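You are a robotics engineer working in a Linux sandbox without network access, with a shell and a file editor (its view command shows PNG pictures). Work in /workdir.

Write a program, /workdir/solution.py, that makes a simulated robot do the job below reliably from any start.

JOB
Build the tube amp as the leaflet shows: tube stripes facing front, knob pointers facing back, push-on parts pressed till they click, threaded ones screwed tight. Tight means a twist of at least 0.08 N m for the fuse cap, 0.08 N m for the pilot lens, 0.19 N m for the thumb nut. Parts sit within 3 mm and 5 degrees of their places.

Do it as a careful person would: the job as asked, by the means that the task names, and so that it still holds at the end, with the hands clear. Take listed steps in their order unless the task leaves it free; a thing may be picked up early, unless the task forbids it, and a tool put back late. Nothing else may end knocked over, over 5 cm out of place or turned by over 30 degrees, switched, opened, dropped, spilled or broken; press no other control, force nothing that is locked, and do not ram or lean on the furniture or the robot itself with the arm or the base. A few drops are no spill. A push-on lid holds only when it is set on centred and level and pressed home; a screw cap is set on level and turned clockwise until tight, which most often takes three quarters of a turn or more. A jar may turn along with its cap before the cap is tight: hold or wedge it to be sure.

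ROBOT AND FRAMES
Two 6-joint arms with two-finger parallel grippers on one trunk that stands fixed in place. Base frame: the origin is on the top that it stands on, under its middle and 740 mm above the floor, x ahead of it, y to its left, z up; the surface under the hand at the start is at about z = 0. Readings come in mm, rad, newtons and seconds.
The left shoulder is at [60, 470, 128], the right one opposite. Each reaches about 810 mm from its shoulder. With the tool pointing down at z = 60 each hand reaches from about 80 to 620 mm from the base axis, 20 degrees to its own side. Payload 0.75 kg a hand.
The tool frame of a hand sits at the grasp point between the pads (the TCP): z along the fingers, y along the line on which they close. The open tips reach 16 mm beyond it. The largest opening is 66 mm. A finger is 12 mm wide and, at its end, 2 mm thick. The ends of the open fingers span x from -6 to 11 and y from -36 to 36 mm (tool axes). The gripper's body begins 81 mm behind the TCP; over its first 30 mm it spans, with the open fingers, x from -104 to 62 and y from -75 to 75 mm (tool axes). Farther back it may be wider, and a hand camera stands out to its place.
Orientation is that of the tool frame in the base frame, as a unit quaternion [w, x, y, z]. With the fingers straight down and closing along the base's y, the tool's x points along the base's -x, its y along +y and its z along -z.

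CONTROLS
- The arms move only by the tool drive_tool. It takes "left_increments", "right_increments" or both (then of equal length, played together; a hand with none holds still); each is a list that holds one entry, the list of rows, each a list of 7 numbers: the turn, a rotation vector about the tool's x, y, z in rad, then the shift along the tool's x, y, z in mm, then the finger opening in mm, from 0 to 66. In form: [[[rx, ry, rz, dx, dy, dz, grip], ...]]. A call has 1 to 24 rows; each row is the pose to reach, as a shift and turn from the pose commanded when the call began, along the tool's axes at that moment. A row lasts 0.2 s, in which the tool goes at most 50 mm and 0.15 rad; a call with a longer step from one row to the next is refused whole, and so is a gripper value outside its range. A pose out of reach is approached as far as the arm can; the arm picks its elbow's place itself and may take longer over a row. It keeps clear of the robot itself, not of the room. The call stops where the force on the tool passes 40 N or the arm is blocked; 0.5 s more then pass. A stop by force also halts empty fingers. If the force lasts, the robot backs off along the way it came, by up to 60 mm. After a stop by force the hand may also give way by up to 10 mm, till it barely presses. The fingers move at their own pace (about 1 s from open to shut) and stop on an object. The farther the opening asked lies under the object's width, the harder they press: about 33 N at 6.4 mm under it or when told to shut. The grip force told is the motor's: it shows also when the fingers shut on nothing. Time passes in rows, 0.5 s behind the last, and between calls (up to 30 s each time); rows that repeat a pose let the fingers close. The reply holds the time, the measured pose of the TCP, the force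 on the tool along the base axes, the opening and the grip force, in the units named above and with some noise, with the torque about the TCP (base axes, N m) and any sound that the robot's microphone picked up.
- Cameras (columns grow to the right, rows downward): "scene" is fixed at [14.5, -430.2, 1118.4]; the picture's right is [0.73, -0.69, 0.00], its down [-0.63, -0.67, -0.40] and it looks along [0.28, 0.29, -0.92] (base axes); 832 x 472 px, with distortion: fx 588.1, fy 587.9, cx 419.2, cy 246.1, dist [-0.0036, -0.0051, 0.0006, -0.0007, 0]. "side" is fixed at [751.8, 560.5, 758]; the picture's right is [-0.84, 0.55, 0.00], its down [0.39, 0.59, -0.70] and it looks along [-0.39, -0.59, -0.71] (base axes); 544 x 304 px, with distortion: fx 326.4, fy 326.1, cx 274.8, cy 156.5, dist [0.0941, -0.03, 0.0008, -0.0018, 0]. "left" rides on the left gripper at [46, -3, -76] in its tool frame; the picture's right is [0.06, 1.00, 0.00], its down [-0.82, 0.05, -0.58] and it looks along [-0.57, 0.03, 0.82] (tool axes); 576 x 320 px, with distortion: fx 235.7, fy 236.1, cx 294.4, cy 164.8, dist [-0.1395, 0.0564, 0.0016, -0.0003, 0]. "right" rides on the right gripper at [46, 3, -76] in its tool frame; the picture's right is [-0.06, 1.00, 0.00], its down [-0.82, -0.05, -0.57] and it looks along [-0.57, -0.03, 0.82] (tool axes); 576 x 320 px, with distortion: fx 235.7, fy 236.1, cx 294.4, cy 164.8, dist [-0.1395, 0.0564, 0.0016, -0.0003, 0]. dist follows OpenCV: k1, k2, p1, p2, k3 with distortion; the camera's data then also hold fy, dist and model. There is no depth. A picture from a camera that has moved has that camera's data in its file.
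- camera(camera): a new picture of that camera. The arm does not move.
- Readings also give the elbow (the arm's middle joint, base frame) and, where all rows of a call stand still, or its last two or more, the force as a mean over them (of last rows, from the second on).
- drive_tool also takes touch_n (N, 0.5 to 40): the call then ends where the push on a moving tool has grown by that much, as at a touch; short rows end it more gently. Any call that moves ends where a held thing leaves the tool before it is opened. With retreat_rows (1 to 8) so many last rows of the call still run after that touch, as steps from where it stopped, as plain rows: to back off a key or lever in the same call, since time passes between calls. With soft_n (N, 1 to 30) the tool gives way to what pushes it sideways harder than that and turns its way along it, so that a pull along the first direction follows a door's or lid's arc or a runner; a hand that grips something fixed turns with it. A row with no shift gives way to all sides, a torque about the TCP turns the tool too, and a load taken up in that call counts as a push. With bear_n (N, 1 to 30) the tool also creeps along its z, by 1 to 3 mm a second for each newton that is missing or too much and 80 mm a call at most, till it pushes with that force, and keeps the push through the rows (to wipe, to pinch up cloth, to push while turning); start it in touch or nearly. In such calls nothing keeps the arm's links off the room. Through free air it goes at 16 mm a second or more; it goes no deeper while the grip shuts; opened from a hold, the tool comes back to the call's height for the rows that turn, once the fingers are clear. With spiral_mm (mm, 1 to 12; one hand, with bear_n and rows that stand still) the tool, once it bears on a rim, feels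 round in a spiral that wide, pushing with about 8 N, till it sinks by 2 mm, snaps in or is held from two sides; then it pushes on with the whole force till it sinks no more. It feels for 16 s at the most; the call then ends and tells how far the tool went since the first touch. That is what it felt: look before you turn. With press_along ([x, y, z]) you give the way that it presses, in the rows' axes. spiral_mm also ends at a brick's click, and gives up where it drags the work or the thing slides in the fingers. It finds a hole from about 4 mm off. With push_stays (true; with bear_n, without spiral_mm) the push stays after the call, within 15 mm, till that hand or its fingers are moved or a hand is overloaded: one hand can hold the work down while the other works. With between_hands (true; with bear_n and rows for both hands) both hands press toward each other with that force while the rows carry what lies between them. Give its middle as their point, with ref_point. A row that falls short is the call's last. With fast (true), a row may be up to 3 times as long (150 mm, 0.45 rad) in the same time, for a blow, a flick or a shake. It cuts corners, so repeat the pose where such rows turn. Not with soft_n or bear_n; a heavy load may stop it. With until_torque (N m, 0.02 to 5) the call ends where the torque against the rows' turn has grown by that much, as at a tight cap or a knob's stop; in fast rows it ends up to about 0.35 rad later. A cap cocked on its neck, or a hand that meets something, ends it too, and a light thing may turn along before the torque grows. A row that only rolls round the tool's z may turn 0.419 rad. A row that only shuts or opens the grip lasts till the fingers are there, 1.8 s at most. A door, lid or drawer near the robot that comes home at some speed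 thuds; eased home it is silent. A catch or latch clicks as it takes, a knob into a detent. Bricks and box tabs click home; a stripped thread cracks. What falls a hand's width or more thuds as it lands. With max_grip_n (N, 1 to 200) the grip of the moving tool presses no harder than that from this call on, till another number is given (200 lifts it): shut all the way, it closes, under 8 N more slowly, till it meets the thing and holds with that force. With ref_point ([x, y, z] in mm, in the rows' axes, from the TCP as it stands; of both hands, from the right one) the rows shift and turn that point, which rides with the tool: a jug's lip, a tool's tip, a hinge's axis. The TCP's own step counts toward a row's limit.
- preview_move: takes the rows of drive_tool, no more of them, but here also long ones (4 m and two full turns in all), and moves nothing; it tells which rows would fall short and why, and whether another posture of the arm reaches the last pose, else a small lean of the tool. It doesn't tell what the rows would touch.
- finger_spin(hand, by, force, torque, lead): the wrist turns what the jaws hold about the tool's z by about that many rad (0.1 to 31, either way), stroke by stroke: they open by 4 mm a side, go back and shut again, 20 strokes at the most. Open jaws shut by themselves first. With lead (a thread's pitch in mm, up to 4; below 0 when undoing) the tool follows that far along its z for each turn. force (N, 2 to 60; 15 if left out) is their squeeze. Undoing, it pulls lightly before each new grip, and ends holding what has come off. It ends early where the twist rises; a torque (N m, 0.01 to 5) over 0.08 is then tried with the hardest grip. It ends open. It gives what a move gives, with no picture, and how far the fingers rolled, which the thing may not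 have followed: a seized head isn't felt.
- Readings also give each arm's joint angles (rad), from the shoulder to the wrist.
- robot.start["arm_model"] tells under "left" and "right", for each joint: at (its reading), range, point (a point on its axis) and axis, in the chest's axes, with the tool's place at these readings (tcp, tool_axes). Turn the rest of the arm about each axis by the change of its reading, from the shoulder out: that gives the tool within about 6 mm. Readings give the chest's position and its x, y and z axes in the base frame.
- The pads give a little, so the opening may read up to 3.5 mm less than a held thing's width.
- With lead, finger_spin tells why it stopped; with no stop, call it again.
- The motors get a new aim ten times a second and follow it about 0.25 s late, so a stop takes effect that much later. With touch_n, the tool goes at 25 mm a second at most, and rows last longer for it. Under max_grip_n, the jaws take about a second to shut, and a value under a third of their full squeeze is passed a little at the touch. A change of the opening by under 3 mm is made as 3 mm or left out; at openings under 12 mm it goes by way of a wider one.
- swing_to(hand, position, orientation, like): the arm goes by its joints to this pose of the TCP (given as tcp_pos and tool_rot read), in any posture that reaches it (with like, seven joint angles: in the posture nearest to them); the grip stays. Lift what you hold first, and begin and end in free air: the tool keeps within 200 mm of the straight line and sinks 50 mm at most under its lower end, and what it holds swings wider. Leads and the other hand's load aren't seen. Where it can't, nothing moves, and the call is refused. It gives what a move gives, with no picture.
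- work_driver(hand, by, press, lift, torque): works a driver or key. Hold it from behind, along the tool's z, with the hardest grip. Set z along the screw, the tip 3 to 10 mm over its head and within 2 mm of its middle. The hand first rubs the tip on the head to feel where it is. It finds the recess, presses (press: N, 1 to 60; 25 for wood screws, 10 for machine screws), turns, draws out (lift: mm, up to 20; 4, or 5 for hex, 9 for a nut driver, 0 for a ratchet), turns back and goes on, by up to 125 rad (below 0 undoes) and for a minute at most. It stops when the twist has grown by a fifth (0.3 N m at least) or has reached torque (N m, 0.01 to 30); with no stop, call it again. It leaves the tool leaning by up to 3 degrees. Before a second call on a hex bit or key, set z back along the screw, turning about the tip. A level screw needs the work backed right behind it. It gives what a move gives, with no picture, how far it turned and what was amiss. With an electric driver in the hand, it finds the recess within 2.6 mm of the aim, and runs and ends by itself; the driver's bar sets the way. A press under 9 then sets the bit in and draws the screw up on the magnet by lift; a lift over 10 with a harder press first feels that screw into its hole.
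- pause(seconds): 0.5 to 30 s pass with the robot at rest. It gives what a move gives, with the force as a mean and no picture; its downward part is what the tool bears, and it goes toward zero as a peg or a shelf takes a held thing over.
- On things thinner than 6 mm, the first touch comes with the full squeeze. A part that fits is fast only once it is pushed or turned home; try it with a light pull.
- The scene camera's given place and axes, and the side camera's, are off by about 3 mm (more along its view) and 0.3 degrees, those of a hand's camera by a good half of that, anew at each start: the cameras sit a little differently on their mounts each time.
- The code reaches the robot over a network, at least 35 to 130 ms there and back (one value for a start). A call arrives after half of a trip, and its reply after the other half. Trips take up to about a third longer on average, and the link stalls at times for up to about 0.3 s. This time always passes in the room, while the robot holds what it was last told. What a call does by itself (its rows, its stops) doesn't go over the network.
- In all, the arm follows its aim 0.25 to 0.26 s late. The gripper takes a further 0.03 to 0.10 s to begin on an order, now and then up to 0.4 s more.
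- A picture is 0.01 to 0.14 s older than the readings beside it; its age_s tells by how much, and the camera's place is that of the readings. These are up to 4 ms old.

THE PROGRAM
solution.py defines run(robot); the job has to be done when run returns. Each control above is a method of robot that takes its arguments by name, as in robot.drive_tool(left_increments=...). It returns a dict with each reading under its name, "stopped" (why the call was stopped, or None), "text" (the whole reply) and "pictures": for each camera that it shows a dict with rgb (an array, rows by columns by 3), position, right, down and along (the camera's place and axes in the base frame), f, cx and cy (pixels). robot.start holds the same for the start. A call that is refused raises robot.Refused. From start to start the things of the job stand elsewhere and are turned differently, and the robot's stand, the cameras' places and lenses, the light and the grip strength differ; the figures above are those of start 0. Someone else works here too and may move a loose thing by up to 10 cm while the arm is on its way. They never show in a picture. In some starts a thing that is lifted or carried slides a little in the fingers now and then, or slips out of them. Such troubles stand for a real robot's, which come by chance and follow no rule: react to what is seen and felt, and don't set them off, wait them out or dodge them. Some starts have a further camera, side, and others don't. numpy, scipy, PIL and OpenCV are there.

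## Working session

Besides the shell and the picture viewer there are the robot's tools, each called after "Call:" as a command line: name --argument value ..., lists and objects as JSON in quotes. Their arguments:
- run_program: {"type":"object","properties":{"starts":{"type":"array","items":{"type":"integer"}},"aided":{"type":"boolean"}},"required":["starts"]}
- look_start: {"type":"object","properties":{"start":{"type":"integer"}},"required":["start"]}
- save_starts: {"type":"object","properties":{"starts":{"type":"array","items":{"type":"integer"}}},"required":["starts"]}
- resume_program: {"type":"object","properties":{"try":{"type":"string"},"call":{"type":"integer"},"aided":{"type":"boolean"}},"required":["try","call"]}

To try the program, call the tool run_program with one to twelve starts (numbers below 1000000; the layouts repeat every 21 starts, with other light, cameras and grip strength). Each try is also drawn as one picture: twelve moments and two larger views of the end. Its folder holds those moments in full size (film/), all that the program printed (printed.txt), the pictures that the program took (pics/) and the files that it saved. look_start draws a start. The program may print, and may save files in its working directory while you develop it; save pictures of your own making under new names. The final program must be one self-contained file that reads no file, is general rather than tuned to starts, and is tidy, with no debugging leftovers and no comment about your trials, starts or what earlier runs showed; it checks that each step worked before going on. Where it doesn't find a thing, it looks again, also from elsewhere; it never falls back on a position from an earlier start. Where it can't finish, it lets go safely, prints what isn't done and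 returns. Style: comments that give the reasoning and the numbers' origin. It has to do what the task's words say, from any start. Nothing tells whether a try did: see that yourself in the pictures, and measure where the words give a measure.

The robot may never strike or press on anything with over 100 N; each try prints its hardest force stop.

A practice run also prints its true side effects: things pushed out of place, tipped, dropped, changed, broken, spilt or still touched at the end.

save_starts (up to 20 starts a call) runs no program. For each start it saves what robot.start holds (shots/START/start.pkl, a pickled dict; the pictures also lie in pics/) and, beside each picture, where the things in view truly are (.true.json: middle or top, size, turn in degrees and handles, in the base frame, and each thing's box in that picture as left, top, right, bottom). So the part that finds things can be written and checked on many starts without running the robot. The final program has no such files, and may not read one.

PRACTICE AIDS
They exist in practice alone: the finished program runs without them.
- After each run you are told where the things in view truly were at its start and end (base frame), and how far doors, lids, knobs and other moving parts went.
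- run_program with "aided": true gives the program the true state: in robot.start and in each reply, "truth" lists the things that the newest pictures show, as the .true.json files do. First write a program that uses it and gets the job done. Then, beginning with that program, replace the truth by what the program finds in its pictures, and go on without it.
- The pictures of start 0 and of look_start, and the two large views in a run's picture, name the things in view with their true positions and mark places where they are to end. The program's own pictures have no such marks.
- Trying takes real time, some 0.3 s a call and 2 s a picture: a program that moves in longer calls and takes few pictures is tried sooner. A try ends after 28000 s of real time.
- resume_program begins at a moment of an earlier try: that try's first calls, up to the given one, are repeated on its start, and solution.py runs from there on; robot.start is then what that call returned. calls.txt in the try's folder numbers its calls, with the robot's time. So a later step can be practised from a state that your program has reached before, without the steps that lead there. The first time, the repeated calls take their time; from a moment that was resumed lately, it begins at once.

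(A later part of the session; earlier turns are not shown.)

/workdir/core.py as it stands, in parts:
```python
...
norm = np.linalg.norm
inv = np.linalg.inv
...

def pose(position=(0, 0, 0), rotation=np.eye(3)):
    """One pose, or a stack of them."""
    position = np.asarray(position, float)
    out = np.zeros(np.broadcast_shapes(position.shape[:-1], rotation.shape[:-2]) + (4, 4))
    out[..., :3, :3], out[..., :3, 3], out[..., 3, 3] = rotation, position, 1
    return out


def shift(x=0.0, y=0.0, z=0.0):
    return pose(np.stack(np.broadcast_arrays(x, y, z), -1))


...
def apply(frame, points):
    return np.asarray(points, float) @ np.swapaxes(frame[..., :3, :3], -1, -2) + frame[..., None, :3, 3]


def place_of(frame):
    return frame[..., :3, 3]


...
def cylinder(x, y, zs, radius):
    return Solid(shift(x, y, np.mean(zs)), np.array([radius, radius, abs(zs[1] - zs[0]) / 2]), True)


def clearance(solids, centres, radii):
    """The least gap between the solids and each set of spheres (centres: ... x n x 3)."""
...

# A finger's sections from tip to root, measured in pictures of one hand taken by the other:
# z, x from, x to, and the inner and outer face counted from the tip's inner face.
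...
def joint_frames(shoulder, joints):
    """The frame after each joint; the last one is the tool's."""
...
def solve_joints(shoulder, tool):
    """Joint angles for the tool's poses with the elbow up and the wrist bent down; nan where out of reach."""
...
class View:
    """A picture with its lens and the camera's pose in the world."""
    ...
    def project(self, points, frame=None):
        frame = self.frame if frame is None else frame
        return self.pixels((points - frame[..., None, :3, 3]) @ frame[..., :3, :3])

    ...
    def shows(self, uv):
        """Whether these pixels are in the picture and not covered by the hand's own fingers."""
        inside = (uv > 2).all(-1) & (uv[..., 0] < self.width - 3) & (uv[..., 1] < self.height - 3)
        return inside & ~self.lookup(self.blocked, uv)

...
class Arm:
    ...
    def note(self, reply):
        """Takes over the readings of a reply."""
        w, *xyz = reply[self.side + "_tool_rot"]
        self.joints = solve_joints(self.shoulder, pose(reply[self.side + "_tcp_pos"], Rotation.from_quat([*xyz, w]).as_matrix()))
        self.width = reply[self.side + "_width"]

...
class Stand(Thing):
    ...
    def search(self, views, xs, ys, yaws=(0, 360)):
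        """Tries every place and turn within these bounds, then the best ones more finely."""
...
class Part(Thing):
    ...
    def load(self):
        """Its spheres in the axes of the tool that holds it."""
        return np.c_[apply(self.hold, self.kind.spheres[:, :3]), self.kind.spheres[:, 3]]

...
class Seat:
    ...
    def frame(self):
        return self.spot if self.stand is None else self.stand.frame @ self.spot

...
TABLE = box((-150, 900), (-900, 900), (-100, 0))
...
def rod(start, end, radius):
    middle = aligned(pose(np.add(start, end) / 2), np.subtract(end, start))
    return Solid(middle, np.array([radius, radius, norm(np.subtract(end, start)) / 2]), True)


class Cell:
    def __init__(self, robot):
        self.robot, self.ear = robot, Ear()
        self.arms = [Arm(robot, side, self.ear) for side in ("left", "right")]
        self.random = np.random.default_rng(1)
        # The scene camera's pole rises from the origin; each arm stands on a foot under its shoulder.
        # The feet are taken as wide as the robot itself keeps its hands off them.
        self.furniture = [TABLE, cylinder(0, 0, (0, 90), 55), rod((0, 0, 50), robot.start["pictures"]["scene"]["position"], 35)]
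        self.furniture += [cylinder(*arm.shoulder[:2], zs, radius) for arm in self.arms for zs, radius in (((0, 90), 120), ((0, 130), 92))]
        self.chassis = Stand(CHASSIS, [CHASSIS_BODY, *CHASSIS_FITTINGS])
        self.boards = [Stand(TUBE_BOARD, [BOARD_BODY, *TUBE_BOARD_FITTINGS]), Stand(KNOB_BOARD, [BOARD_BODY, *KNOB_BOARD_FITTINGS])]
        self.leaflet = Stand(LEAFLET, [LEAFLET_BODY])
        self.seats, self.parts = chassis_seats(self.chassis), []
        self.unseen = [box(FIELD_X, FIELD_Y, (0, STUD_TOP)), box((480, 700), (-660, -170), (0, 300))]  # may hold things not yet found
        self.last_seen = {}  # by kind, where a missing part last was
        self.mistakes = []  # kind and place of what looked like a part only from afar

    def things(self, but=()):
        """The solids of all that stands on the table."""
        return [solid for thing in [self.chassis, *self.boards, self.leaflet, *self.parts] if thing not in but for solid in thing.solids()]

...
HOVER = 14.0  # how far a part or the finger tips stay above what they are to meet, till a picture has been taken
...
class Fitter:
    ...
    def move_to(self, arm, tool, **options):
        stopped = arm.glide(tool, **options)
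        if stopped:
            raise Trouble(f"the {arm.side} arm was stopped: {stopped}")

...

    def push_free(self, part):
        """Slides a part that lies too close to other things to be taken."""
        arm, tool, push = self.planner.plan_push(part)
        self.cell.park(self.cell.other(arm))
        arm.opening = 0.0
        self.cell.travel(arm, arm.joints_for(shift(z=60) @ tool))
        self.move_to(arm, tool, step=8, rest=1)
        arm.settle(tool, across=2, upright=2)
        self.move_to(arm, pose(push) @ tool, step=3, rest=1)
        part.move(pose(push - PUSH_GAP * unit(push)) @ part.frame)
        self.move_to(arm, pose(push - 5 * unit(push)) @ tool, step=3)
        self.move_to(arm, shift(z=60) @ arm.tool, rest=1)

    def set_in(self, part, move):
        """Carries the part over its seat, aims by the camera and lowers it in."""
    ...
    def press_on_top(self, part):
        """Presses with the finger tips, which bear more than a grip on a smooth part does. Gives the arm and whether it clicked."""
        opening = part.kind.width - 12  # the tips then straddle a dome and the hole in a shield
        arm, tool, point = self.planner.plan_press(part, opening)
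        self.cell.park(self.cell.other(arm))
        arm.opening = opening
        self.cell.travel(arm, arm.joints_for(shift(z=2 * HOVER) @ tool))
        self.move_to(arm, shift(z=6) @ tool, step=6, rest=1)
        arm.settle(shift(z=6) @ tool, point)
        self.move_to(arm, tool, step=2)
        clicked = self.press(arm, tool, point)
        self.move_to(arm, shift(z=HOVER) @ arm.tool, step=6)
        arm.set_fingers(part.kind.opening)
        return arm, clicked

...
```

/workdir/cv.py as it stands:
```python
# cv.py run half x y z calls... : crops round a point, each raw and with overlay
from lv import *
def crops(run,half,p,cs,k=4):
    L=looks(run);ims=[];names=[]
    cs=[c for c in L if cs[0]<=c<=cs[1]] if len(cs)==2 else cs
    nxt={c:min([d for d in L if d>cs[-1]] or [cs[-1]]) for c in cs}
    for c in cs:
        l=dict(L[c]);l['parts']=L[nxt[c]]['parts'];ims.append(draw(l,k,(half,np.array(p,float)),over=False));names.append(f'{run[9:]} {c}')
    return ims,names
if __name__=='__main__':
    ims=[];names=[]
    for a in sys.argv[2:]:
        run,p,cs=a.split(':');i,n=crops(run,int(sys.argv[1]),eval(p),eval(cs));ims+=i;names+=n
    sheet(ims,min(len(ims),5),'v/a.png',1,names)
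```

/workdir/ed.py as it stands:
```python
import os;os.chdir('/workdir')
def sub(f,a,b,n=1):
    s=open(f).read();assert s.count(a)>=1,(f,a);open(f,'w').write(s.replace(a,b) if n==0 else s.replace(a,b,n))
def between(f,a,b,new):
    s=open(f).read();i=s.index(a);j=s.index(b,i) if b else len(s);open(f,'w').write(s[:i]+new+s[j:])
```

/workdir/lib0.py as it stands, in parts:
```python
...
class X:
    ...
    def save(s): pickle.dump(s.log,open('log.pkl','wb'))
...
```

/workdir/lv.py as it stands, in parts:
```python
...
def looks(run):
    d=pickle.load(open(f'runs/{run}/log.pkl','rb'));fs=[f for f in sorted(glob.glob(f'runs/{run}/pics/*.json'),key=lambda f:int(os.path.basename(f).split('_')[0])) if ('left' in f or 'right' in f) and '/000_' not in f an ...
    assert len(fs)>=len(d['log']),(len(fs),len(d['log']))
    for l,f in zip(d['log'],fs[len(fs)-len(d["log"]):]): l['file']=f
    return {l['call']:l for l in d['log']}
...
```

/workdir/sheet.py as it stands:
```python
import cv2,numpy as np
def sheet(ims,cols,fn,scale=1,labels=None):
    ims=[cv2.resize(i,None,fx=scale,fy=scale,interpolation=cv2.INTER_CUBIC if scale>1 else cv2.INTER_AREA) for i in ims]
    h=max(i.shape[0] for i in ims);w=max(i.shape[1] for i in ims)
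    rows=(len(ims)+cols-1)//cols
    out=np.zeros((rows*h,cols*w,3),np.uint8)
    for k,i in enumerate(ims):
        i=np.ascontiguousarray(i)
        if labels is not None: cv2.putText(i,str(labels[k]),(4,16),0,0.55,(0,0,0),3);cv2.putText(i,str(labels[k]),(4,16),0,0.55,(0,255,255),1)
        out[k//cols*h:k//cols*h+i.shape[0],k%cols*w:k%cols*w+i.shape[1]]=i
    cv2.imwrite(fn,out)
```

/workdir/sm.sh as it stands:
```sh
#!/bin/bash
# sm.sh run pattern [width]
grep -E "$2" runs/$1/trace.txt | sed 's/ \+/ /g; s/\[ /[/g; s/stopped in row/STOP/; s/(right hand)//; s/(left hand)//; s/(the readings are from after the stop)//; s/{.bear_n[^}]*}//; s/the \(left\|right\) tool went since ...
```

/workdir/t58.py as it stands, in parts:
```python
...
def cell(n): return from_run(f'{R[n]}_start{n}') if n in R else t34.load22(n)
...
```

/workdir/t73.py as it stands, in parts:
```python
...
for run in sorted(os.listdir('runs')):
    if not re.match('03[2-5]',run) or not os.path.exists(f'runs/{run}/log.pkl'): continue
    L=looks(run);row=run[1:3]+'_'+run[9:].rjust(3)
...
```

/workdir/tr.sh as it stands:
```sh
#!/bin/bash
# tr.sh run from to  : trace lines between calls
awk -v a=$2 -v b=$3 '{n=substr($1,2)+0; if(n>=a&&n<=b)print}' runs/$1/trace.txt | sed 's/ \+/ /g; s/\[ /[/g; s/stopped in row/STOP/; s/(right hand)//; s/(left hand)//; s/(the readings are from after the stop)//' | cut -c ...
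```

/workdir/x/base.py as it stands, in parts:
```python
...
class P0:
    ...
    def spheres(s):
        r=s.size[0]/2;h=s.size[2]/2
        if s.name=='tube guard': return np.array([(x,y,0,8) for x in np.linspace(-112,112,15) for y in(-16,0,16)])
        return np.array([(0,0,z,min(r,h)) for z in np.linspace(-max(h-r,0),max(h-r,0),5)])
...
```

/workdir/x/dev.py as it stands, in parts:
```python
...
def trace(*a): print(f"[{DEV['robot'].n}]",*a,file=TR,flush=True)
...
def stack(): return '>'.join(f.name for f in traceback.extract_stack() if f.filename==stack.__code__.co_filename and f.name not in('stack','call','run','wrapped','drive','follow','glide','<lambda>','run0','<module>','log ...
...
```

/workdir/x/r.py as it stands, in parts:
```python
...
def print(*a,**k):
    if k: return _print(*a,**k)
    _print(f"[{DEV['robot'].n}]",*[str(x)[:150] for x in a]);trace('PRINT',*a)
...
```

```bash
cd /workdir && ./tr.sh 036_start137 300 400 260 | grep -v "look r\|EXAMINE" | grep -B2 -A1 "reach\|blocked\|PLAN" | cut -c1-290 | head -50
```

```text
[306] r look_from_best>travel 1 t708 p[-65.6 296.3 71.3] w34.0 F[1.4 -0.2 3.5] Tz-0.03/-0.12 
[307] INSPECT pilot lens@[403. -369. 23.] ax[-0. -0. 100.] 
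[307] PLAN pilot lens right cost 5.2 tilt 45/45 at [-1.7 0.3 14.3] to [80. 156. 0.] stroke 0.0
[308] r grip>travel 16 t714 p[-78.6 342.8 59.8] w34.0 F[6.6 6.5 -3.6] Tz-0.01/-0.12 
--
[313] r pick>move_to 4 t719 p[-77.4 345. 47.4] w23.0 F[0.4 -1.2 -6.2] Tz-0.03/0.18 
[314] r set_in>travel 20 t725 p[86.4 210.9 357. ] w23.0 F[-0.7 -1.4 2.1] Tz0.03/-0.03 
[315] r set_in>travel 20 t729 p[298.6 -115.2 283.9] w23.0 F[3.1 -11.1 -3.9] Tz-0.06/-0.08 right hand out of reach, approached as far as the arm can: row 19 (row 19: the arm would meet the robot's body; short by 17.0 mm and 0.017 rad)
[315] SET_IN TROUBLE the right arm was stopped on its way: a pose is out of reach
[315] FILL TROUBLE the right arm was stopped on its way: a pose is out of reach
[315] PRINT Trouble: the right arm was stopped on its way: a pose is out of reach.
[316] r empty_hands>relax 1 t730 p[300.4 -116.6 286.3] w23.0 F[1.2 -1.5 -1.9] Tz0.01/-0.11 
--
[330] r look_from_best>travel 19 t763 p[-73.6 319.9 64.2] w33.1 F[2.4 0.9 3.5] Tz0.01/-0.11 
[331] INSPECT pilot lens@[403. -370. 23.] ax[0. -0. 100.] 
[331] PLAN pilot lens right cost 5.2 tilt 45/45 at [0.6 -1.7 14.3] to [80. 156. 0.] stroke 0.0
[332] r grip>travel 20 t770 p[-74.9 346.7 93.8] w33.1 F[-8.9 -0.3 -0.5] Tz0.04/-0.12 
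--
[339] r set_in>travel 20 t783 p[38. 293.1 362.1] w23.6 F[-1. 2.2 -5.4] Tz0.04/-0.19 
[340] r set_in>travel 20 t787 p[132.6 108.9 388.7] w23.6 F[-1.7 -8.2 -9.4] Tz0.01/0.01 
[341] r set_in>travel 20 t791 p[277.5 -155.2 405.8] w23.6 F[-0.6 4.2 7. ] Tz0.02/-0.12 right hand out of reach, approached as far as the arm can: row 16 (row 16: the arm would meet the robot's body; short by 29.0 mm and 0.035 rad) | the right wrist leant on so
[341] SET_IN TROUBLE the right arm was stopped on its way: a pose is out of reach
[341] FILL TROUBLE the right arm was stopped on its way: a pose is out of reach
[341] PRINT Trouble: the right arm was stopped on its way: a pose is out of reach.
[342] r empty_hands>relax 1 t792 p[276.6 -155.3 406.2] w23.6 F[0.1 2.1 2.8] Tz-0.01/-0.07 the right wrist leant on something, up to 6 N
--
[357] r look_from_best>travel 20 t829 p[-50.1 333.1 61.1] w33.4 F[8. 5.3 -2.2] Tz0.05/-0.19 
[358] INSPECT pilot lens@[401. -370. 23.] ax[0. 0. 100.] 
[358] PLAN pilot lens right cost 5.2 tilt 45/45 at [0.6 -1.7 14.3] to [80. 156. 0.] stroke 0.0
[359] r grip>travel 20 t836 p[-62.6 350.4 89.8] w33.4 F[-8.5 0.7 -0.4] Tz0.01/-0.11 
--
[367] r set_in>travel 20 t850 p[39.6 372. 457.1] w23.4 F[-4.1 -0.8 -10.1] Tz-0.03/0.04 
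[368] r set_in>travel 20 t855 p[219.8 -52.6 390.4] w23.4 F[2.5 -11.9 -8.8] Tz0.00/-0.11 
[369] r set_in>travel 17 t857 p[234.2 -149.7 257.3] w23.4 F[0.7 -7.8 -4.1] Tz-0.03/0.15 right hand out of reach, approached as far as the arm can: row 6 (row 6: the arm would meet the robot's body; short by 29.0 mm and 0.035 rad) | the right forearm leant on s
[369] SET_IN TROUBLE the right arm was stopped on its way: STOP 7 : the arm was blocked (forearm on the robot's body); the commanded pose is now the measured one
[369] FILL TROUBLE the right arm was stopped on its way: STOP 7 : the arm was blocked (forearm on the robot's body); the commanded pose is now the measured one
[369] PRINT Trouble: the right arm was stopped on its way: STOP 7 : the arm was blocked (forearm on the robot's body); the commanded pose is now the measured one.
[370] r empty_hands>relax 1 t858 p[234.2 -149.9 259.2] w23.4 F[2.1 -8.3 -6. ] Tz0.01/0.15 hardest press of base, trunk or arm so far: 40 N
--
[386] r look_from_best>travel 20 t897 p[-98.2 363.6 59.5] w33.2 F[2.9 0.3 4.2] Tz-0.02/0.11 hardest press of base, trunk or arm so far: 40 N
[387] INSPECT pilot lens@[401. -370. 23.] ax[0. -0. 100.] 
[387] PLAN pilot lens right cost 5.1 tilt 45/45 at [0.3 -1.7 14.3] to [80. 156. 0.] stroke 0.0
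[388] r grip>travel 9 t901 p[-81.2 350.6 56.5] w33.2 F[9.5 -1. -3.2] Tz-0.03/0.20 hardest press of base, trunk or arm so far: 40 N
--
[395] r set_in>travel 20 t918 p[102. 172. 624.5] w23.2 F[-2.1 -1.3 -5. ] Tz-0.00/-0.03 hardest press of base, trunk or arm so far: 40 N
[396] r set_in>travel 20 t923 p[176.9 14.7 457.6] w23.2 F[-0.7 -9.6 -13. ] Tz-0.04/0.08 hardest press of base, trunk or arm so far: 40 N
[397] r set_in>travel 20 t926 p[295.8 -102.1 355.9] w23.2 F[4.9 -14.4 -6.5] Tz-0.06/-0.06 right hand out of reach, approached as far as the arm can: row 11 (row 11: the arm would meet the robot's body; short by 22.0 mm and 0.017 rad) | the right wrist leant on
[397] SET_IN TROUBLE the right arm was stopped on its way: a pose is out of reach
[397] FILL TROUBLE the right arm was stopped on its way: a pose is out of reach
[397] PRINT Trouble: the right arm was stopped on its way: a pose is out of reach.
```

```bash
cd /workdir && cat > t77.py <<'E'
import pickle,glob,re,sys
from core import *
np.set_printoptions(precision=0,suppress=True,linewidth=200)
for run in sorted(glob.glob('runs/03[1-9]*')):
    try: d=pickle.load(open(run+'/log.pkl','rb'))
    except: continue
    for m in d['mot']:
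        if "robot's body" in m['text'] or 'leant' in m['text']:
            h=m['h'];q=m['r'][h+'_tool_rot'];sh=np.array([60,470 if h=='left' else -470,128.])
            T=pose(m['r'][h+'_tcp_pos'],Rotation.from_quat([*q[1:],q[0]]).as_matrix());J=solve_joints(sh,T);F=joint_frames(sh,J)
            print(run[5:],m['n'],h[0],'el',place_of(F[2]),'wr',place_of(F[4]),'tcp',place_of(T),re.sub(r'.*?(short by \S+)|\| hardest.*',r'\1',m['text'])[:110].replace('mm and','').replace('the ',''))
print(d['start']['pictures']['scene']['position'])
E
python3 t77.py | grep -v "^03[1-4]" | tail -12;  python3 t77.py | grep "^03[1-4]" | cut -c1-110 | awk 'NR%3==0' | head; python3 -c "
from PIL import Image
im=Image.open('start0/pics/000_side.png');im.resize((im.width*2,im.height*2),Image.BICUBIC).save('v/a.png')"
```

```text
036_start137 121 r el [  24. -354.  409.] wr [-63. -69. 369.] tcp [  53. -154.  230.] short by 8.0  0.017 rad)
036_start137 126 r el [  24. -353.  408.] wr [-64. -69. 372.] tcp [  52. -154.  233.] short by 28.0  0.035 rad)
036_start137 315 r el [  27. -331.  398.] wr [-41. -41. 432.] tcp [ 18.  80. 284.] short by 17.0  0.017 rad)
036_start137 341 r el [  -0. -274.  355.] wr [-79. -18. 489.] tcp [ 39. 120. 405.] short by 29.0  0.035 rad) | right wrist leant on something, up to 9 N
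036_start137 342 r el [  -0. -274.  355.] wr [-79. -18. 489.] tcp [ 40. 120. 406.] right wrist leant on something, up to 6 N
036_start137 343 r el [  -5. -261.  342.] wr [-81. -15. 496.] tcp [ 38. 122. 412.] right wrist leant on something, up to 6 N
036_start137 369 r el [  15. -244.  329.] wr [-42.  42. 398.] tcp [ 80. 115. 258.] short by 29.0  0.035 rad) | right forearm leant on something, up to 43 N 
036_start137 397 r el [  -3. -278.  358.] wr [-85. -27. 499.] tcp [ 20.  65. 356.] short by 22.0  0.017 rad) | right wrist leant on something, up to 6 N 
036_start137 398 r el [  -3. -276.  356.] wr [-85. -25. 499.] tcp [ 20.  67. 356.] right wrist leant on something, up to 6 N 
036_start137 402 r el [  -2. -279.  358.] wr [-84. -27. 500.] tcp [ 21.  66. 358.] right wrist leant on something, up to 7 N 
036_start144 108 r el [ -20. -637.  372.] wr [ 110. -366.  364.] tcp [ 125. -455.  186.] short by 9.0  0.105 rad)
[-130.  -78. 1134.]
032_start15 105 r el [ -22. -281.  354.] wr [  97. -555.  326.] tcp [ 169. -462.  164.] short by 16.0  0.017 r
033_start5 812 r el [  60. -468.  434.] wr [  18. -254.  228.] tcp [  91. -329.   58.] short by 2.0  0.07 rad)
033_start5 817 r el [  27. -549.  422.] wr [ 120. -329.  240.] tcp [ 118. -335.   41.] short by 7.0  0.017 rad
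033_start5 820 r el [  27. -548.  422.] wr [ 120. -329.  240.] tcp [ 118. -336.   40.] short by 10.0  0.035 ra
033_start5 968 r el [  34. -504.  431.] wr [ 174. -324.  236.] tcp [ 118. -333.   45.] short by 12.0  0.035 ra
033_start5 971 r el [  33. -504.  431.] wr [ 174. -324.  236.] tcp [ 118. -333.   45.] short by 11.0  0.0 rad)
033_start5 986 r el [  50. -522.  429.] wr [  94. -294.  240.] tcp [ 118. -338.   46.] short by 0.0  0.157 rad
033_start5 990 r el [  50. -522.  429.] wr [  94. -294.  239.] tcp [ 118. -338.   46.] short by 8.0  0.087 rad
033_start5 993 r el [  50. -522.  429.] wr [  94. -294.  239.] tcp [ 118. -338.   46.] short by 8.0  0.087 rad
```

View /workdir/v/a.png

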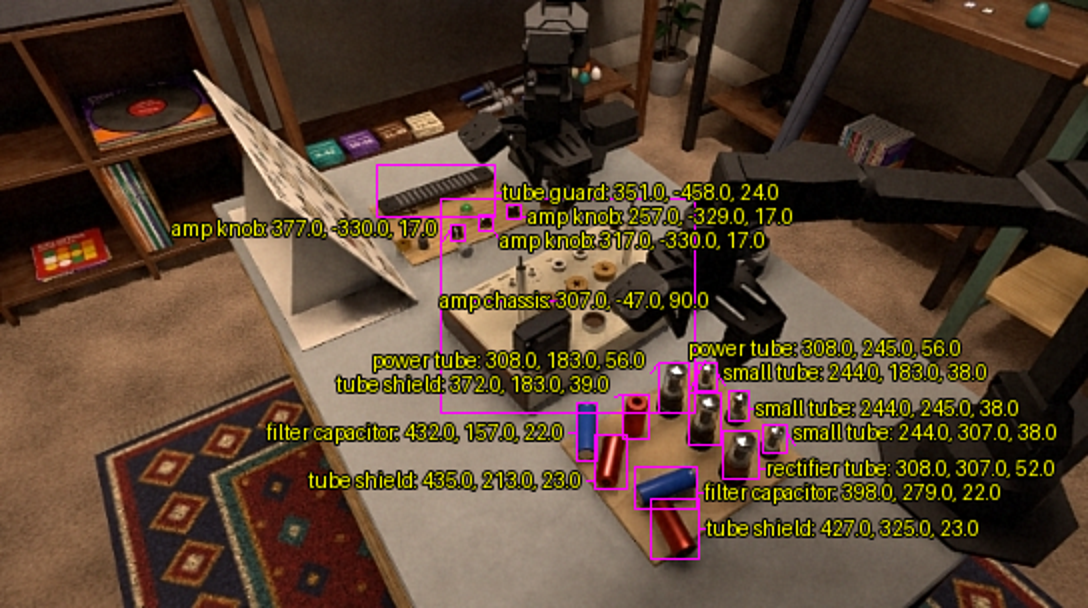

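```bash
cd /workdir && python3 - <<'E'
import pickle,glob
from core import *
np.set_printoptions(precision=0,suppress=True,linewidth=200)
for r in sorted(glob.glob('runs/03[56]*')):
    d=pickle.load(open(r+'/log.pkl','rb'));print(r[9:],np.array(d['start']['pictures']['scene']['position']),list(d['start']['pictures'])[3:],end='; ')
print()
from lv import *
L=looks('036_start137');out=[]
for c,l in L.items():
    v=View.__new__(View);pic=json.load(open(l['file']));f=l['frame'];p=apply(inv(f),[[0,0,60],[0,0,200]])
    if (p[:,2]>50).all() and (np.abs(p[:,0])<1.1*p[:,2]).all() and (np.abs(p[:,1])<.65*p[:,2]).all(): out.append(c)
print(out)
E
ls runs/036_start137/film | head -3; python3 - <<'E'
from PIL import Image
import glob
fs=sorted(glob.glob('/workdir/runs/036_start137/film/*'));print(len(fs),fs[-4:])
ims=[Image.open(f) for f in fs[-2:]]+[Image.open('/workdir/runs/036_start137/pics/000_scene.png')];print([i.size for i in ims])
W=sum(i.width for i in ims[:2]);o=Image.new('RGB',(W,ims[0].height+ims[2].height));o.paste(ims[0],(0,0));o.paste(ims[1],(ims[0].width,0));o.paste(ims[2],(0,ims[0].height));o.save('/workdir/v/a.png')
E
```

```text
start105 [  -0. -163. 1169.] ['side']; start117 [ 643. -159. 1481.] ['side']; start118 [ -25.  -57. 1158.] ['side']; start119 [ -42.   71. 1097.] ['side']; start122 [ 187. -126. 1230.] ['side']; start123 [-135.   25. 1125.] ['side']; start124 [ 323.   -4. 1203.] ['side']; start125 [ -18. -108. 1222.] ['side']; start130 [-179.  -39. 1182.] ['side']; start133 [-114.   20. 1478.] ['side']; start134 [   4. -218. 1157.] ['side']; start137 [ 716.  -90. 1451.] ['side']; start141 [  -5. -223. 1166.] ['side']; start142 [  26. -215. 1168.] ['side']; start143 [ 226. -193. 1224.] ['side']; start144 [-130.  -78. 1134.] ['side']; 
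[85, 334, 347, 361, 376, 387, 389]
00_0s.png
01_44s.png
02_70s.png
12 ['/workdir/runs/036_start137/film/08_565s.png', '/workdir/runs/036_start137/film/09_753s.png', '/workdir/runs/036_start137/film/10_818s.png', '/workdir/runs/036_start137/film/11_931s.png']
[(640, 400), (640, 400), (832, 472)]
```

View /workdir/v/a.png

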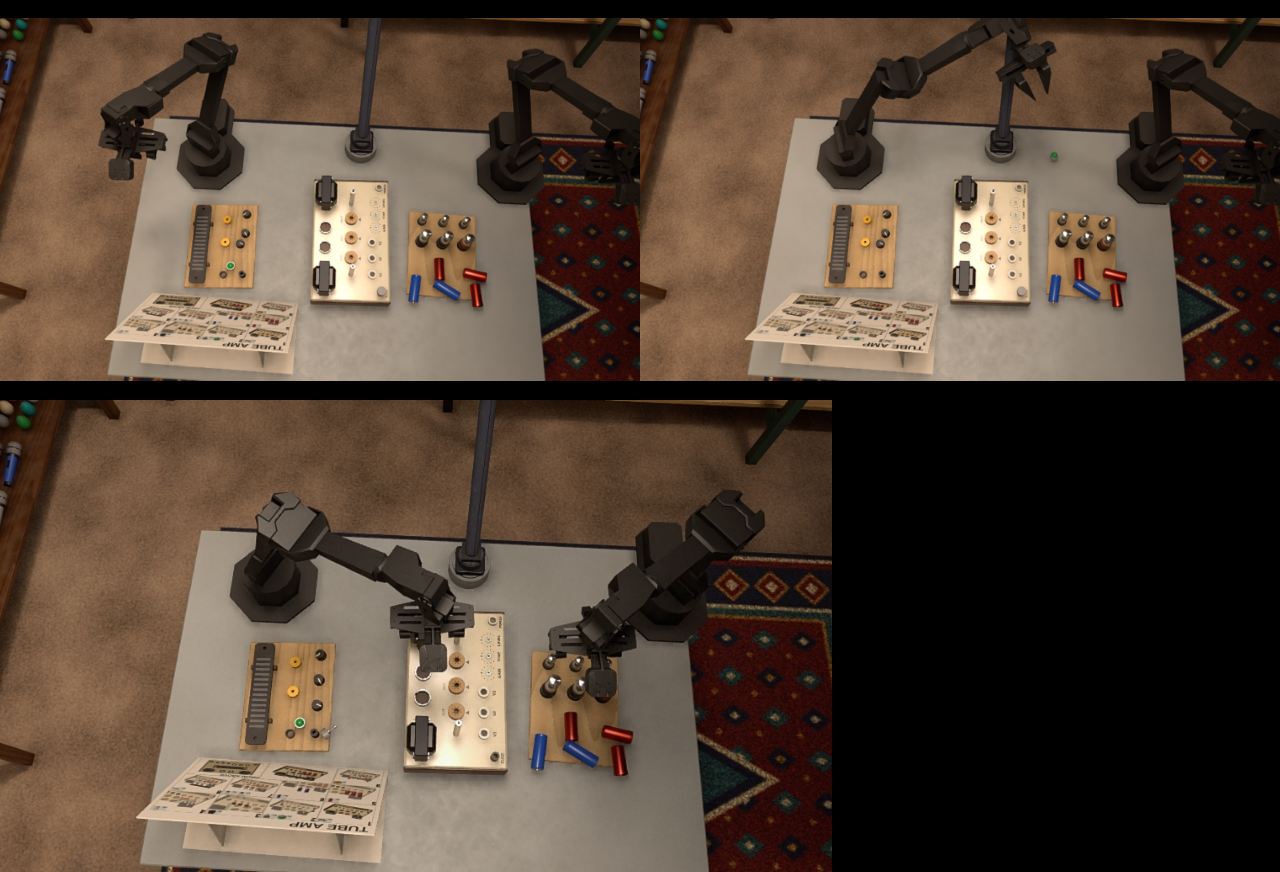

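```bash
cd /workdir && cat > t78.py <<'E'
from core import *
import json,glob
from PIL import Image
from scipy.optimize import least_squares
np.set_printoptions(precision=1,suppress=True)
obs=[]
for f in sorted(glob.glob('runs/03[56]*/pics/000_s*.png')):
    pic=json.load(open(f[:-3]+'json'));rgb=np.array(Image.open(f).convert('RGB'));pic['rgb']=rgb;v=View(pic,'s')
    L=cv2.GaussianBlur(np.log(rgb+12.),(0,0),1);m=((L[...,2]-L[...,1]>.05)&(L[...,0]-L[...,1]<.1)&(L[...,2]-L[...,1]<.4)).astype(np.uint8)
    n,lab,st,_=cv2.connectedComponentsWithStats(m)
    zs=np.arange(100,700,10.);g=np.stack([-.2*zs,0*zs,zs],1);uv=v.project(g);ok=v.shows(uv)
    best=None
    for i in range(1,n):
        if st[i,4]<250: continue
        P=np.argwhere(lab==i)[:,::-1].astype(float);c=P.mean(0);u,s,vt=np.linalg.svd(P-c,full_matrices=False)
        if s[0]>3.5*s[1] and ok.any() and norm(uv[ok]-c,axis=1).min()<30: best=(c,vt[0],s/np.sqrt(len(P))*12**.5)
    if best: obs.append((v,*best,f))
def res(p):
    o=[]
    for v,c,d,s,f in obs:
        zs=np.arange(50,900,2.);g=np.stack([p[0]+p[1]*zs,p[2]+p[3]*zs,zs],1);uv=v.project(g)
        for t in(-.35,.35):
            q=c+t*s[0]*d;i=np.argmin(norm(uv-q,axis=1));e=uv[i]-q;o.append(e[0]*d[1]-e[1]*d[0])
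    return np.array(o)
r=least_squares(res,[0,-.2,0,0],loss='soft_l1',diff_step=1e-3,x_scale=[10,.02,10,.02]);print(len(obs),r.x*[1,100,1,100],res(r.x))
for v,c,d,s,f in obs:
    zs=np.arange(50,900,2.);g=np.stack([r.x[0]+r.x[1]*zs,r.x[2]+r.x[3]*zs,zs],1);i=np.argmin(norm(v.project(g)-c,axis=1));print(f[9:17],f[-9:-4],'z',zs[i],'w',round(s[1]*((g[i]-v.eye)@v.frame[:3,2])/v.focal[0]),end='; ')
E
python3 t78.py
```

```text
2 [ 40.2 -36.1  -8.5  13.7] [0. 0. 0. 0.]
start105 _side z 428.0 w 9; start144 _side z 422.0 w 14; 
```

```bash
cd /workdir && python3 - <<'E'
from core import *
import json
from PIL import Image,ImageDraw
fs=['runs/036_start137/pics/000_scene','runs/035_start117/pics/000_scene','runs/036_start137/pics/000_side','runs/035_start105/pics/000_side','runs/036_start144/pics/000_side','runs/036_start130/pics/000_side']
o=Image.new('RGB',(1664,472+304+0))
at=[(0,0),(832,0),(0,472),(544,472),(1088,472)]
for f,a in zip(fs,at):
    pic=json.load(open(f+'.json'));im=Image.open(f+'.png').convert('RGB').point(lambda x:255*(x/255)**.6);pic['rgb']=np.array(im);v=View(pic,'s');d=ImageDraw.Draw(im)
    for k,col in((0,'red'),(-.2,'yellow'),(-.4,'lime')):
        for z in range(0,1000,100):
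            u=v.project(np.array([[k*z,0,z]],float))[0];d.ellipse([u[0]-1.5,u[1]-1.5,u[0]+1.5,u[1]+1.5],fill=col)
    o.paste(im,a)
o.save('v/a.png')
E
```

```text
(no output)
```

View /workdir/v/a.png

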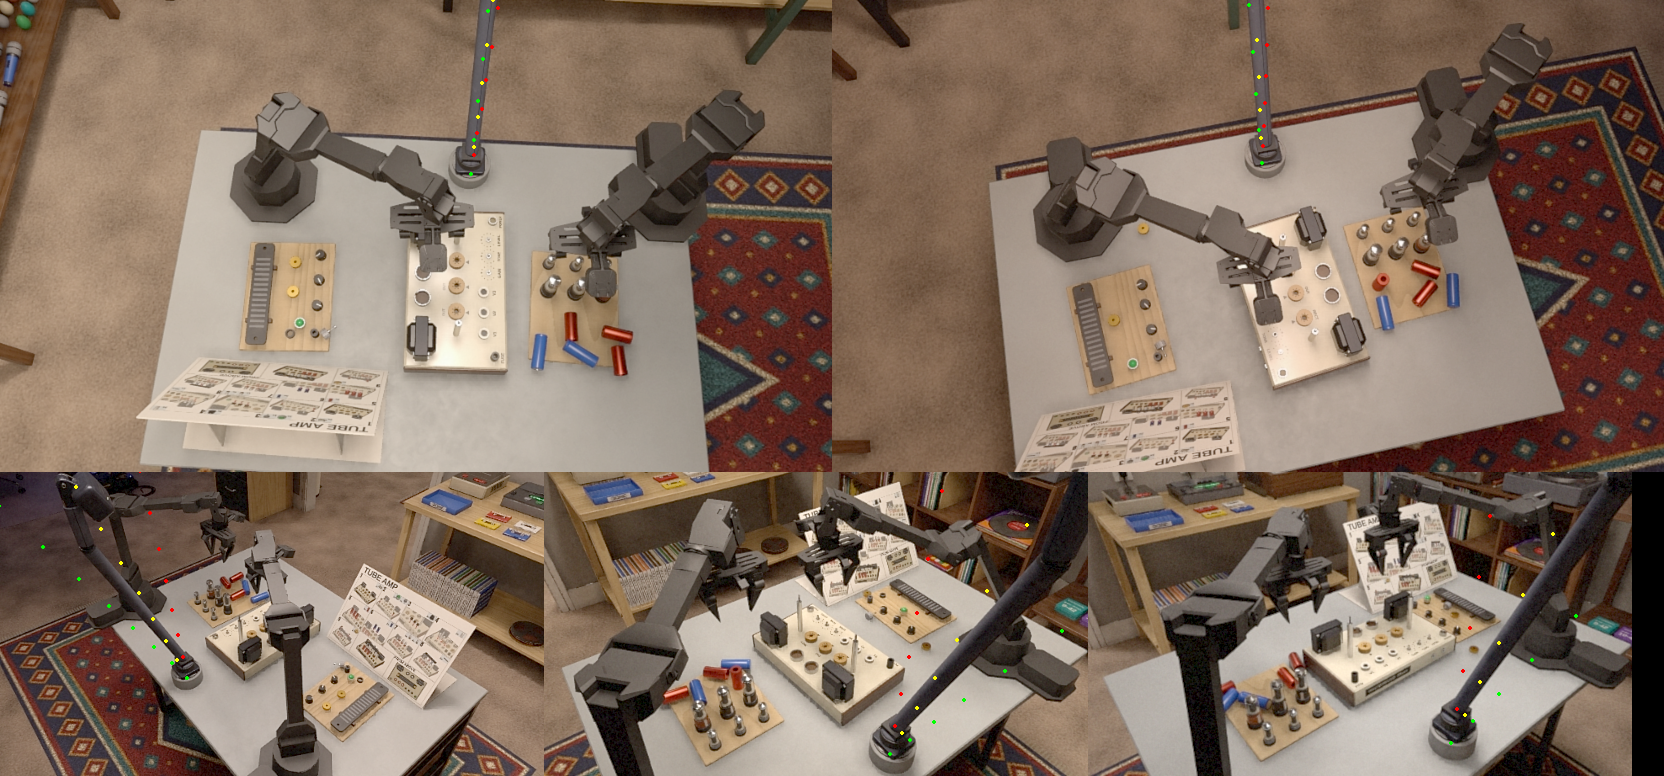

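```bash
cd /workdir && cat > /tmp/e.py <<'E'
import sys;sys.path.insert(0,'/workdir')
from ed import *
T,C,A,H,J,G,S=('src/%s.py'%n for n in('e_things','f_cell','e_arm','h_hands','i_job','g_plan','d_shapes'))
between(C,"        # The scene camera's pole rises","        self.furniture += [cyl",'''        # The trunk is a pole that rises from the origin and leans back by 0.3; each arm stands on a foot under its shoulder.
        # All are taken as wide as the robot itself keeps its arms off them.
        self.furniture = [TABLE, cylinder(0, 0, (0, 90), 55), rod((0, 0, 0), (-240, 0, 800), 52)]
''')
sub(J,'''                    self.move_to(arm, shift(z=HOVER) @ arm.tool, step=6)
                    self.set_in(part, part.way_back)
''','''                    self.lift_clear(arm)
                    self.set_in(part, part.way_back)
''')
sub(H,'''    def push_free(self, part):''','''    def lift_clear(self, arm):
        """Lifts the held part straight out of whatever it may be in."""
        part, heights = arm.part, np.arange(0, 80, 4)
        centres = apply(shift(z=heights) @ part.frame, part.kind.spheres[:, :3])
        height = heights[np.minimum(clearance([TABLE] + self.cell.things([part]), centres, part.kind.spheres[:, 3]), HOVER / 2).argmax()]
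        if height:
            self.move_to(arm, shift(z=height) @ arm.tool, step=6)

    def push_free(self, part):''')
E
python3 /tmp/e.py; ./sm.sh 036_start130 "SEAT 1[345]" ; n=$(grep -E "SEAT 14" runs/036_start130/trace.txt | head -1 | sed 's/\[\([0-9]*\)\].*/\1/'); ./tr.sh 036_start130 $n $((n+45)) 170 | grep -v "travel\|look [lr]\|settle" | awk '/SEAT 15/{exit}1'
```

```text
[791] SEAT 13 power tube
[830] SEAT 14 power tube
[904] SEAT 15 rectifier
[830] SIGHT True 0.64 moved [2.2 2.7 -0.2 -1.8 0.4 -3.9] rel[0.3 0.1 0.7] tilt0.4 yaw0 TRUE-est [-1.3 0.6 -1.2] tilt 0/0 yaw 1
[830] CHECK_SEATED 0.7 rel[0.3 0.1 0.7] tilt0.4 yaw0 TRUE-est [-1.3 0.6 -1.2] tilt 0/0 yaw 1
[830] SEAT 14 power tube
[837] EXAMINE power tube v2 [142, 29, 0]
[840] EXAMINE power tube v3 [147, 41, 0]
[844] EXAMINE power tube v4 [140, 38, 4]
[848] EXAMINE power tube v5 [137, 41, 0]
[848] INSPECT power tube@[291. 249. 69.] ax[-0. 0. 100.] TRUE-est [-3.1 -0.3 0.5] tilt 0/0 yaw -61
[848] PLAN power tube left cost 4.5 tilt 0/0 at [0. -0. 46.5] to [291.8 247.5 7.7] stroke 0.0
[852] SIGHT True 0.63 moved [-3.9 -2.4 0.1 2.5 -3.7 -0.9] TRUE-est [-2.8 -0. 0.6] tilt 0/2 yaw -61
[853] l grip>move_to 1 t1881 p[-321.3 19. 125.8] w39.2 F[0.6 -0.1 3.7] Tz0.00/0.00 
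[854] l grip>move_to 9 t1883 p[-321.4 19.4 62.3] w39.2 F[-0.8 -1.8 5.6] Tz0.05/-0.05 
[855] l grip>set_fingers 1 t1884 p[-321.5 19.4 62.1] w26.9 F[0.8 1.2 6.6] Tz0.01/-0.01 
[856] l pick>move_to 5 t1886 p[-323.3 19.4 89.2] w26.9 F[0.4 -1. -7.2] Tz0.02/-0.02 
[859] SIGHT True 0.72 moved [0.1 0.5 0. -0.8 1.3 0.3] TRUE-est [-3.2 1.5 0.9] tilt 0/1 yaw -61
[861] SIGHT True 0.78 moved [-0. 0.1 -0. -0.2 0.5 0.5] TRUE-est [-3.1 0.7 1.1] tilt 0/0 yaw -61
[863] l lower>move_to 7 t1897 p[-315.6 19.3 70.6] w26.9 F[1.6 0.6 4.5] Tz-0.02/0.02 
[864] l lower>move_to 4 t1898 p[-314.6 20.6 63.1] w26.9 F[0.4 -0.5 4.8] Tz0.04/-0.04 
[865] l lower>sink 3 t1900 p[-315. 19.8 62.3] w26.9 F[5.9 -5.2 5.1] Tz0.03/-0.03 
[865] SET_IN rel[0.2 -0.1 1.2] tilt0.1 yaw-180
[866] l open_and_rise>set_fingers 1 t1901 p[-315.8 19.1 61.5] w39.2 F[5.3 -2.8 1.9] Tz0.00/0.00 
[867] l open_and_rise>move_to 8 t1903 p[-316.1 19.9 129.3] w39.2 F[-0.6 0.5 -6.2] Tz0.01/-0.01 
[873] EXAMINE power tube v2 [139, 30, 35]
```

```bash
cd /workdir && ./tr.sh 036_start130 873 904 170 | grep -v "travel\|look [lr]\|settle"; python3 cv.py 45 "036_start130:291,248,30:831,848" "036_start130:291,248,30:868,884"
```

```text
[873] EXAMINE power tube v2 [139, 30, 35]
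[876] EXAMINE power tube v3 [147, 33, 44]
[879] EXAMINE power tube v4 [146, 35, 52]
[879] INSPECT power tube@[290. 249. 70.] ax[-0. -0. 100.] TRUE-est [-2.7 0.1 -0. ] tilt 0/0 yaw -14
[879] PLAN power tube left cost 1.0 tilt 30/30 at [-0.4 -1.2 72.2] to seat stroke 0.0
[883] SIGHT True 0.83 moved [0.6 -0.7 0.2 0.6 0.5 -0.1] TRUE-est [-2.8 0.1 -0. ] tilt 0/1 yaw -14
[884] l grip>move_to 1 t1954 p[-319.4 22.1 122.2] w39.2 F[1.2 0.1 4.2] Tz0.01/-0.12 
[885] l grip>move_to 6 t1956 p[-319.9 19.4 89.3] w39.2 F[1.7 -0.6 5. ] Tz-0.02/-0.09 
[887] l grip>set_fingers 1 t1958 p[-319.4 21.4 88.8] w27.3 F[-4.8 2.9 0.7] Tz-0.07/-0.01 
[888] l pick>move_to 5 t1959 p[-319.3 21.3 114.9] w27.3 F[0.7 -1.1 -6.1] Tz0.02/0.08 
[891] SIGHT True 0.71 moved [-0.1 -0.5 0.1 -0.6 0.3 -0.7] TRUE-est [-2.1 0.8 0.7] tilt 1/0 yaw -14
[893] SIGHT True 0.72 moved [-0.2 -0.6 2.1 0. -0. -0.1] TRUE-est [-2.2 0.1 1.4] tilt 0/0 yaw -14
[896] l lower>move_to 8 t1974 p[-0.4 -1. 150.7] w27.3 F[0.9 -4.5 3.3] Tz0.01/0.06 
[897] l lower>sink 6 t1976 p[-0.3 -2.4 137.8] w26.9 F[-3.4 15.6 -3.4] Tz-0.03/-0.09 
[898] l lower>sink 3 t1977 p[-0.8 -2.7 136.7] w26.9 F[4.5 -13.9 9.6] Tz0.07/0.08 
[898] SET_IN rel[-0.4 -1.1 -0.3] tilt0.0 yaw0
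[899] l push_on>press 11 t1980 p[-0.6 -2.2 136.6] w26.9 F[-3.2 10.1 12.3] Tz0.10/-0.09 
[900] l push_on>press 7 t1982 p[-0.7 -1. 135.6] w26.9 F[2.9 -6.2 25.5] Tz0.02/0.01 heard: snap
[901] l press>relax 4 t1984 p[-0.6 -0.8 135.5] w26.9 F[-0.9 7.5 -6.6] Tz0.03/-0.12 
[901] PRESS True rel[-0.3 0.2 -1.6] tilt0.5 yaw0
[902] l open_and_rise>set_fingers 1 t1985 p[-0.6 -0.9 135.5] w39.2 F[0.9 -4. 0. ] Tz-0.05/0.10 
[903] l open_and_rise>move_to 6 t1986 p[0. -0.5 177.7] w39.2 F[-5.2 17.6 -5.2] Tz0.02/-0.09 
[904] SIGHT True 0.76 moved [0.4 0.5 1.6 -0.6 0.3 -0.2] rel[-0.1 0. -0.2] tilt0.5 yaw-0 TRUE-est [-1.3 0. -0.3] tilt 0/0 yaw -14
[904] CHECK_SEATED -0.2 rel[-0.1 0. -0.2] tilt0.5 yaw-0 TRUE-est [-1.3 0. -0.3] tilt 0/0 yaw -14
[904] SEAT 15 rectifier
```

View /workdir/v/a.png

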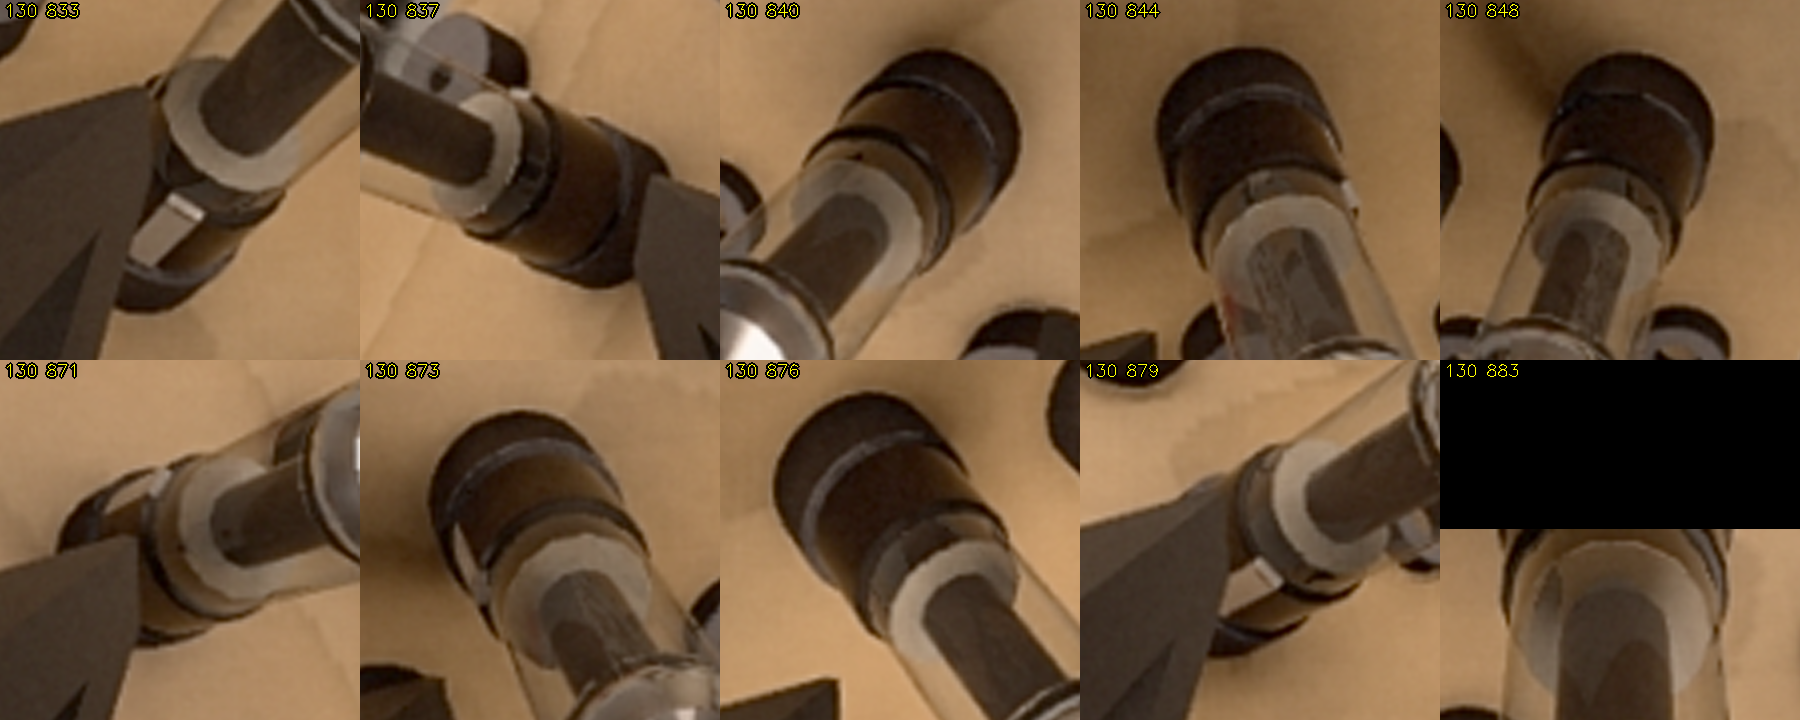

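```bash
cd /workdir && cat > t79.py <<'E'
import re,glob,collections
R=collections.defaultdict(list)
for f in sorted(glob.glob('runs/03[3-9]*/trace.txt')):
    ex=None
    for l in open(f):
        m=re.search(r'EXAMINE (.*) v(\d) \[(.*)\]',l)
        if m: ex=m
        m=re.search(r'\[(\d+)\] INSPECT (knob|power tube|rectifier)@.*ax\[ *(\S+) +(\S+) +(\S+)\.\].*yaw (\S+)',l)
        if m and ex: R[m[2]].append((int(ex[3].split(',')[2]),int(ex[2]),int(m[6]),f[6:-10].replace('start',''),m[1]))
for k,v in R.items():
    print(k,len(v),' '.join(f"{s}v{n}:{y}"+(f"({r},{c})" if abs(y)>2 else '') for s,n,y,r,c in sorted(v) if k!='knob' or abs(y)>1 or s<70))
E
python3 t79.py; for r in runs/03[56]*; do grep -h "CHECK_SEATED.*yaw.*yaw" $r/trace.txt | sed 's/.*yaw\(\S*\) TRUE.*yaw \(\S*\)/\1|\2/' | tr '\n' ' '; echo; done
```

```text
knob 58 79v2:-2 81v2:2
power tube 44 0v5:-129(33_10,695) 0v5:-68(33_5,695) 0v5:-61(36_130,848) 0v5:-59(36_142,897) 1v5:-72(35_118,728) 3v5:-119(33_9,786) 16v5:-65(35_123,1094) 24v5:-69(35_119,886) 31v5:-68(36_144,939) 52v4:-14(36_130,879) 64v5:-3(36_142,858) 65v5:1 66v5:0 67v2:-1 67v2:1 67v5:-2 68v2:-2 68v2:0 68v4:-1 68v5:0 69v2:-2 69v2:0 69v4:2 69v5:-1 70v2:0 70v2:0 70v2:0 70v2:0 70v2:1 70v3:-2 70v3:-1 70v3:1 71v2:-1 71v2:0 71v2:0 71v3:0 71v3:3(35_105,672) 71v4:1 72v2:-2 72v2:-1 72v2:0 72v2:1 73v2:0 73v4:0
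rectifier 21 8v5:-75(35_117,816) 23v5:-84(33_9,883) 49v4:-2 61v4:0 66v4:-1 67v2:1 68v3:-2 68v4:0 69v2:1 69v3:-1 70v2:0 70v2:2 71v2:-1 71v2:0 71v3:0 71v4:-1 71v4:-1 72v2:-1 72v2:0 75v4:0 79v2:0
-1|-0 -0|0 0|1 0|-0 -0|-2 -0|-2 0|-0 
2|0 0|-0 1|-1 -0|0 0|-1 -0|1 0|-0 
-1|1 -2|-1 -1|0 0|-1 0|1 0|-1 180|0 
0|-0 5|-0 0|-0 0|-0 -1|-1 -0|-1 0|1 -0|0 
-0|0 3|0 1|0 0|2 0|-0 0|2 0|-0 
1|0 -3|0 2|-1 -0|0 -0|-1 0|-0 -0|0 
1|0 0|-0 -0|0 -0|-1 0|4 -0|-4 180|0 
-1|0 -0|0 -1|-0 -0|1 -0|-1 0|2 180|0 
-2|1 1|0 -1|-0 -1|0 0|1 -0|-14 -0|1 -0|0 



1|-1 -0|0 -1|-0 0|-1 0|-2 0|-1 180|0 
-0|0 -1|-0 0|-0 0|-3 0|-2 0|-1 -0|0 
2|1 1|0 2|0 1|-1 0|-0 -0|0 -180|-0 
0|-0 0|-0 -0|0 0|1 -0|1 -0|0 -0|0 
```

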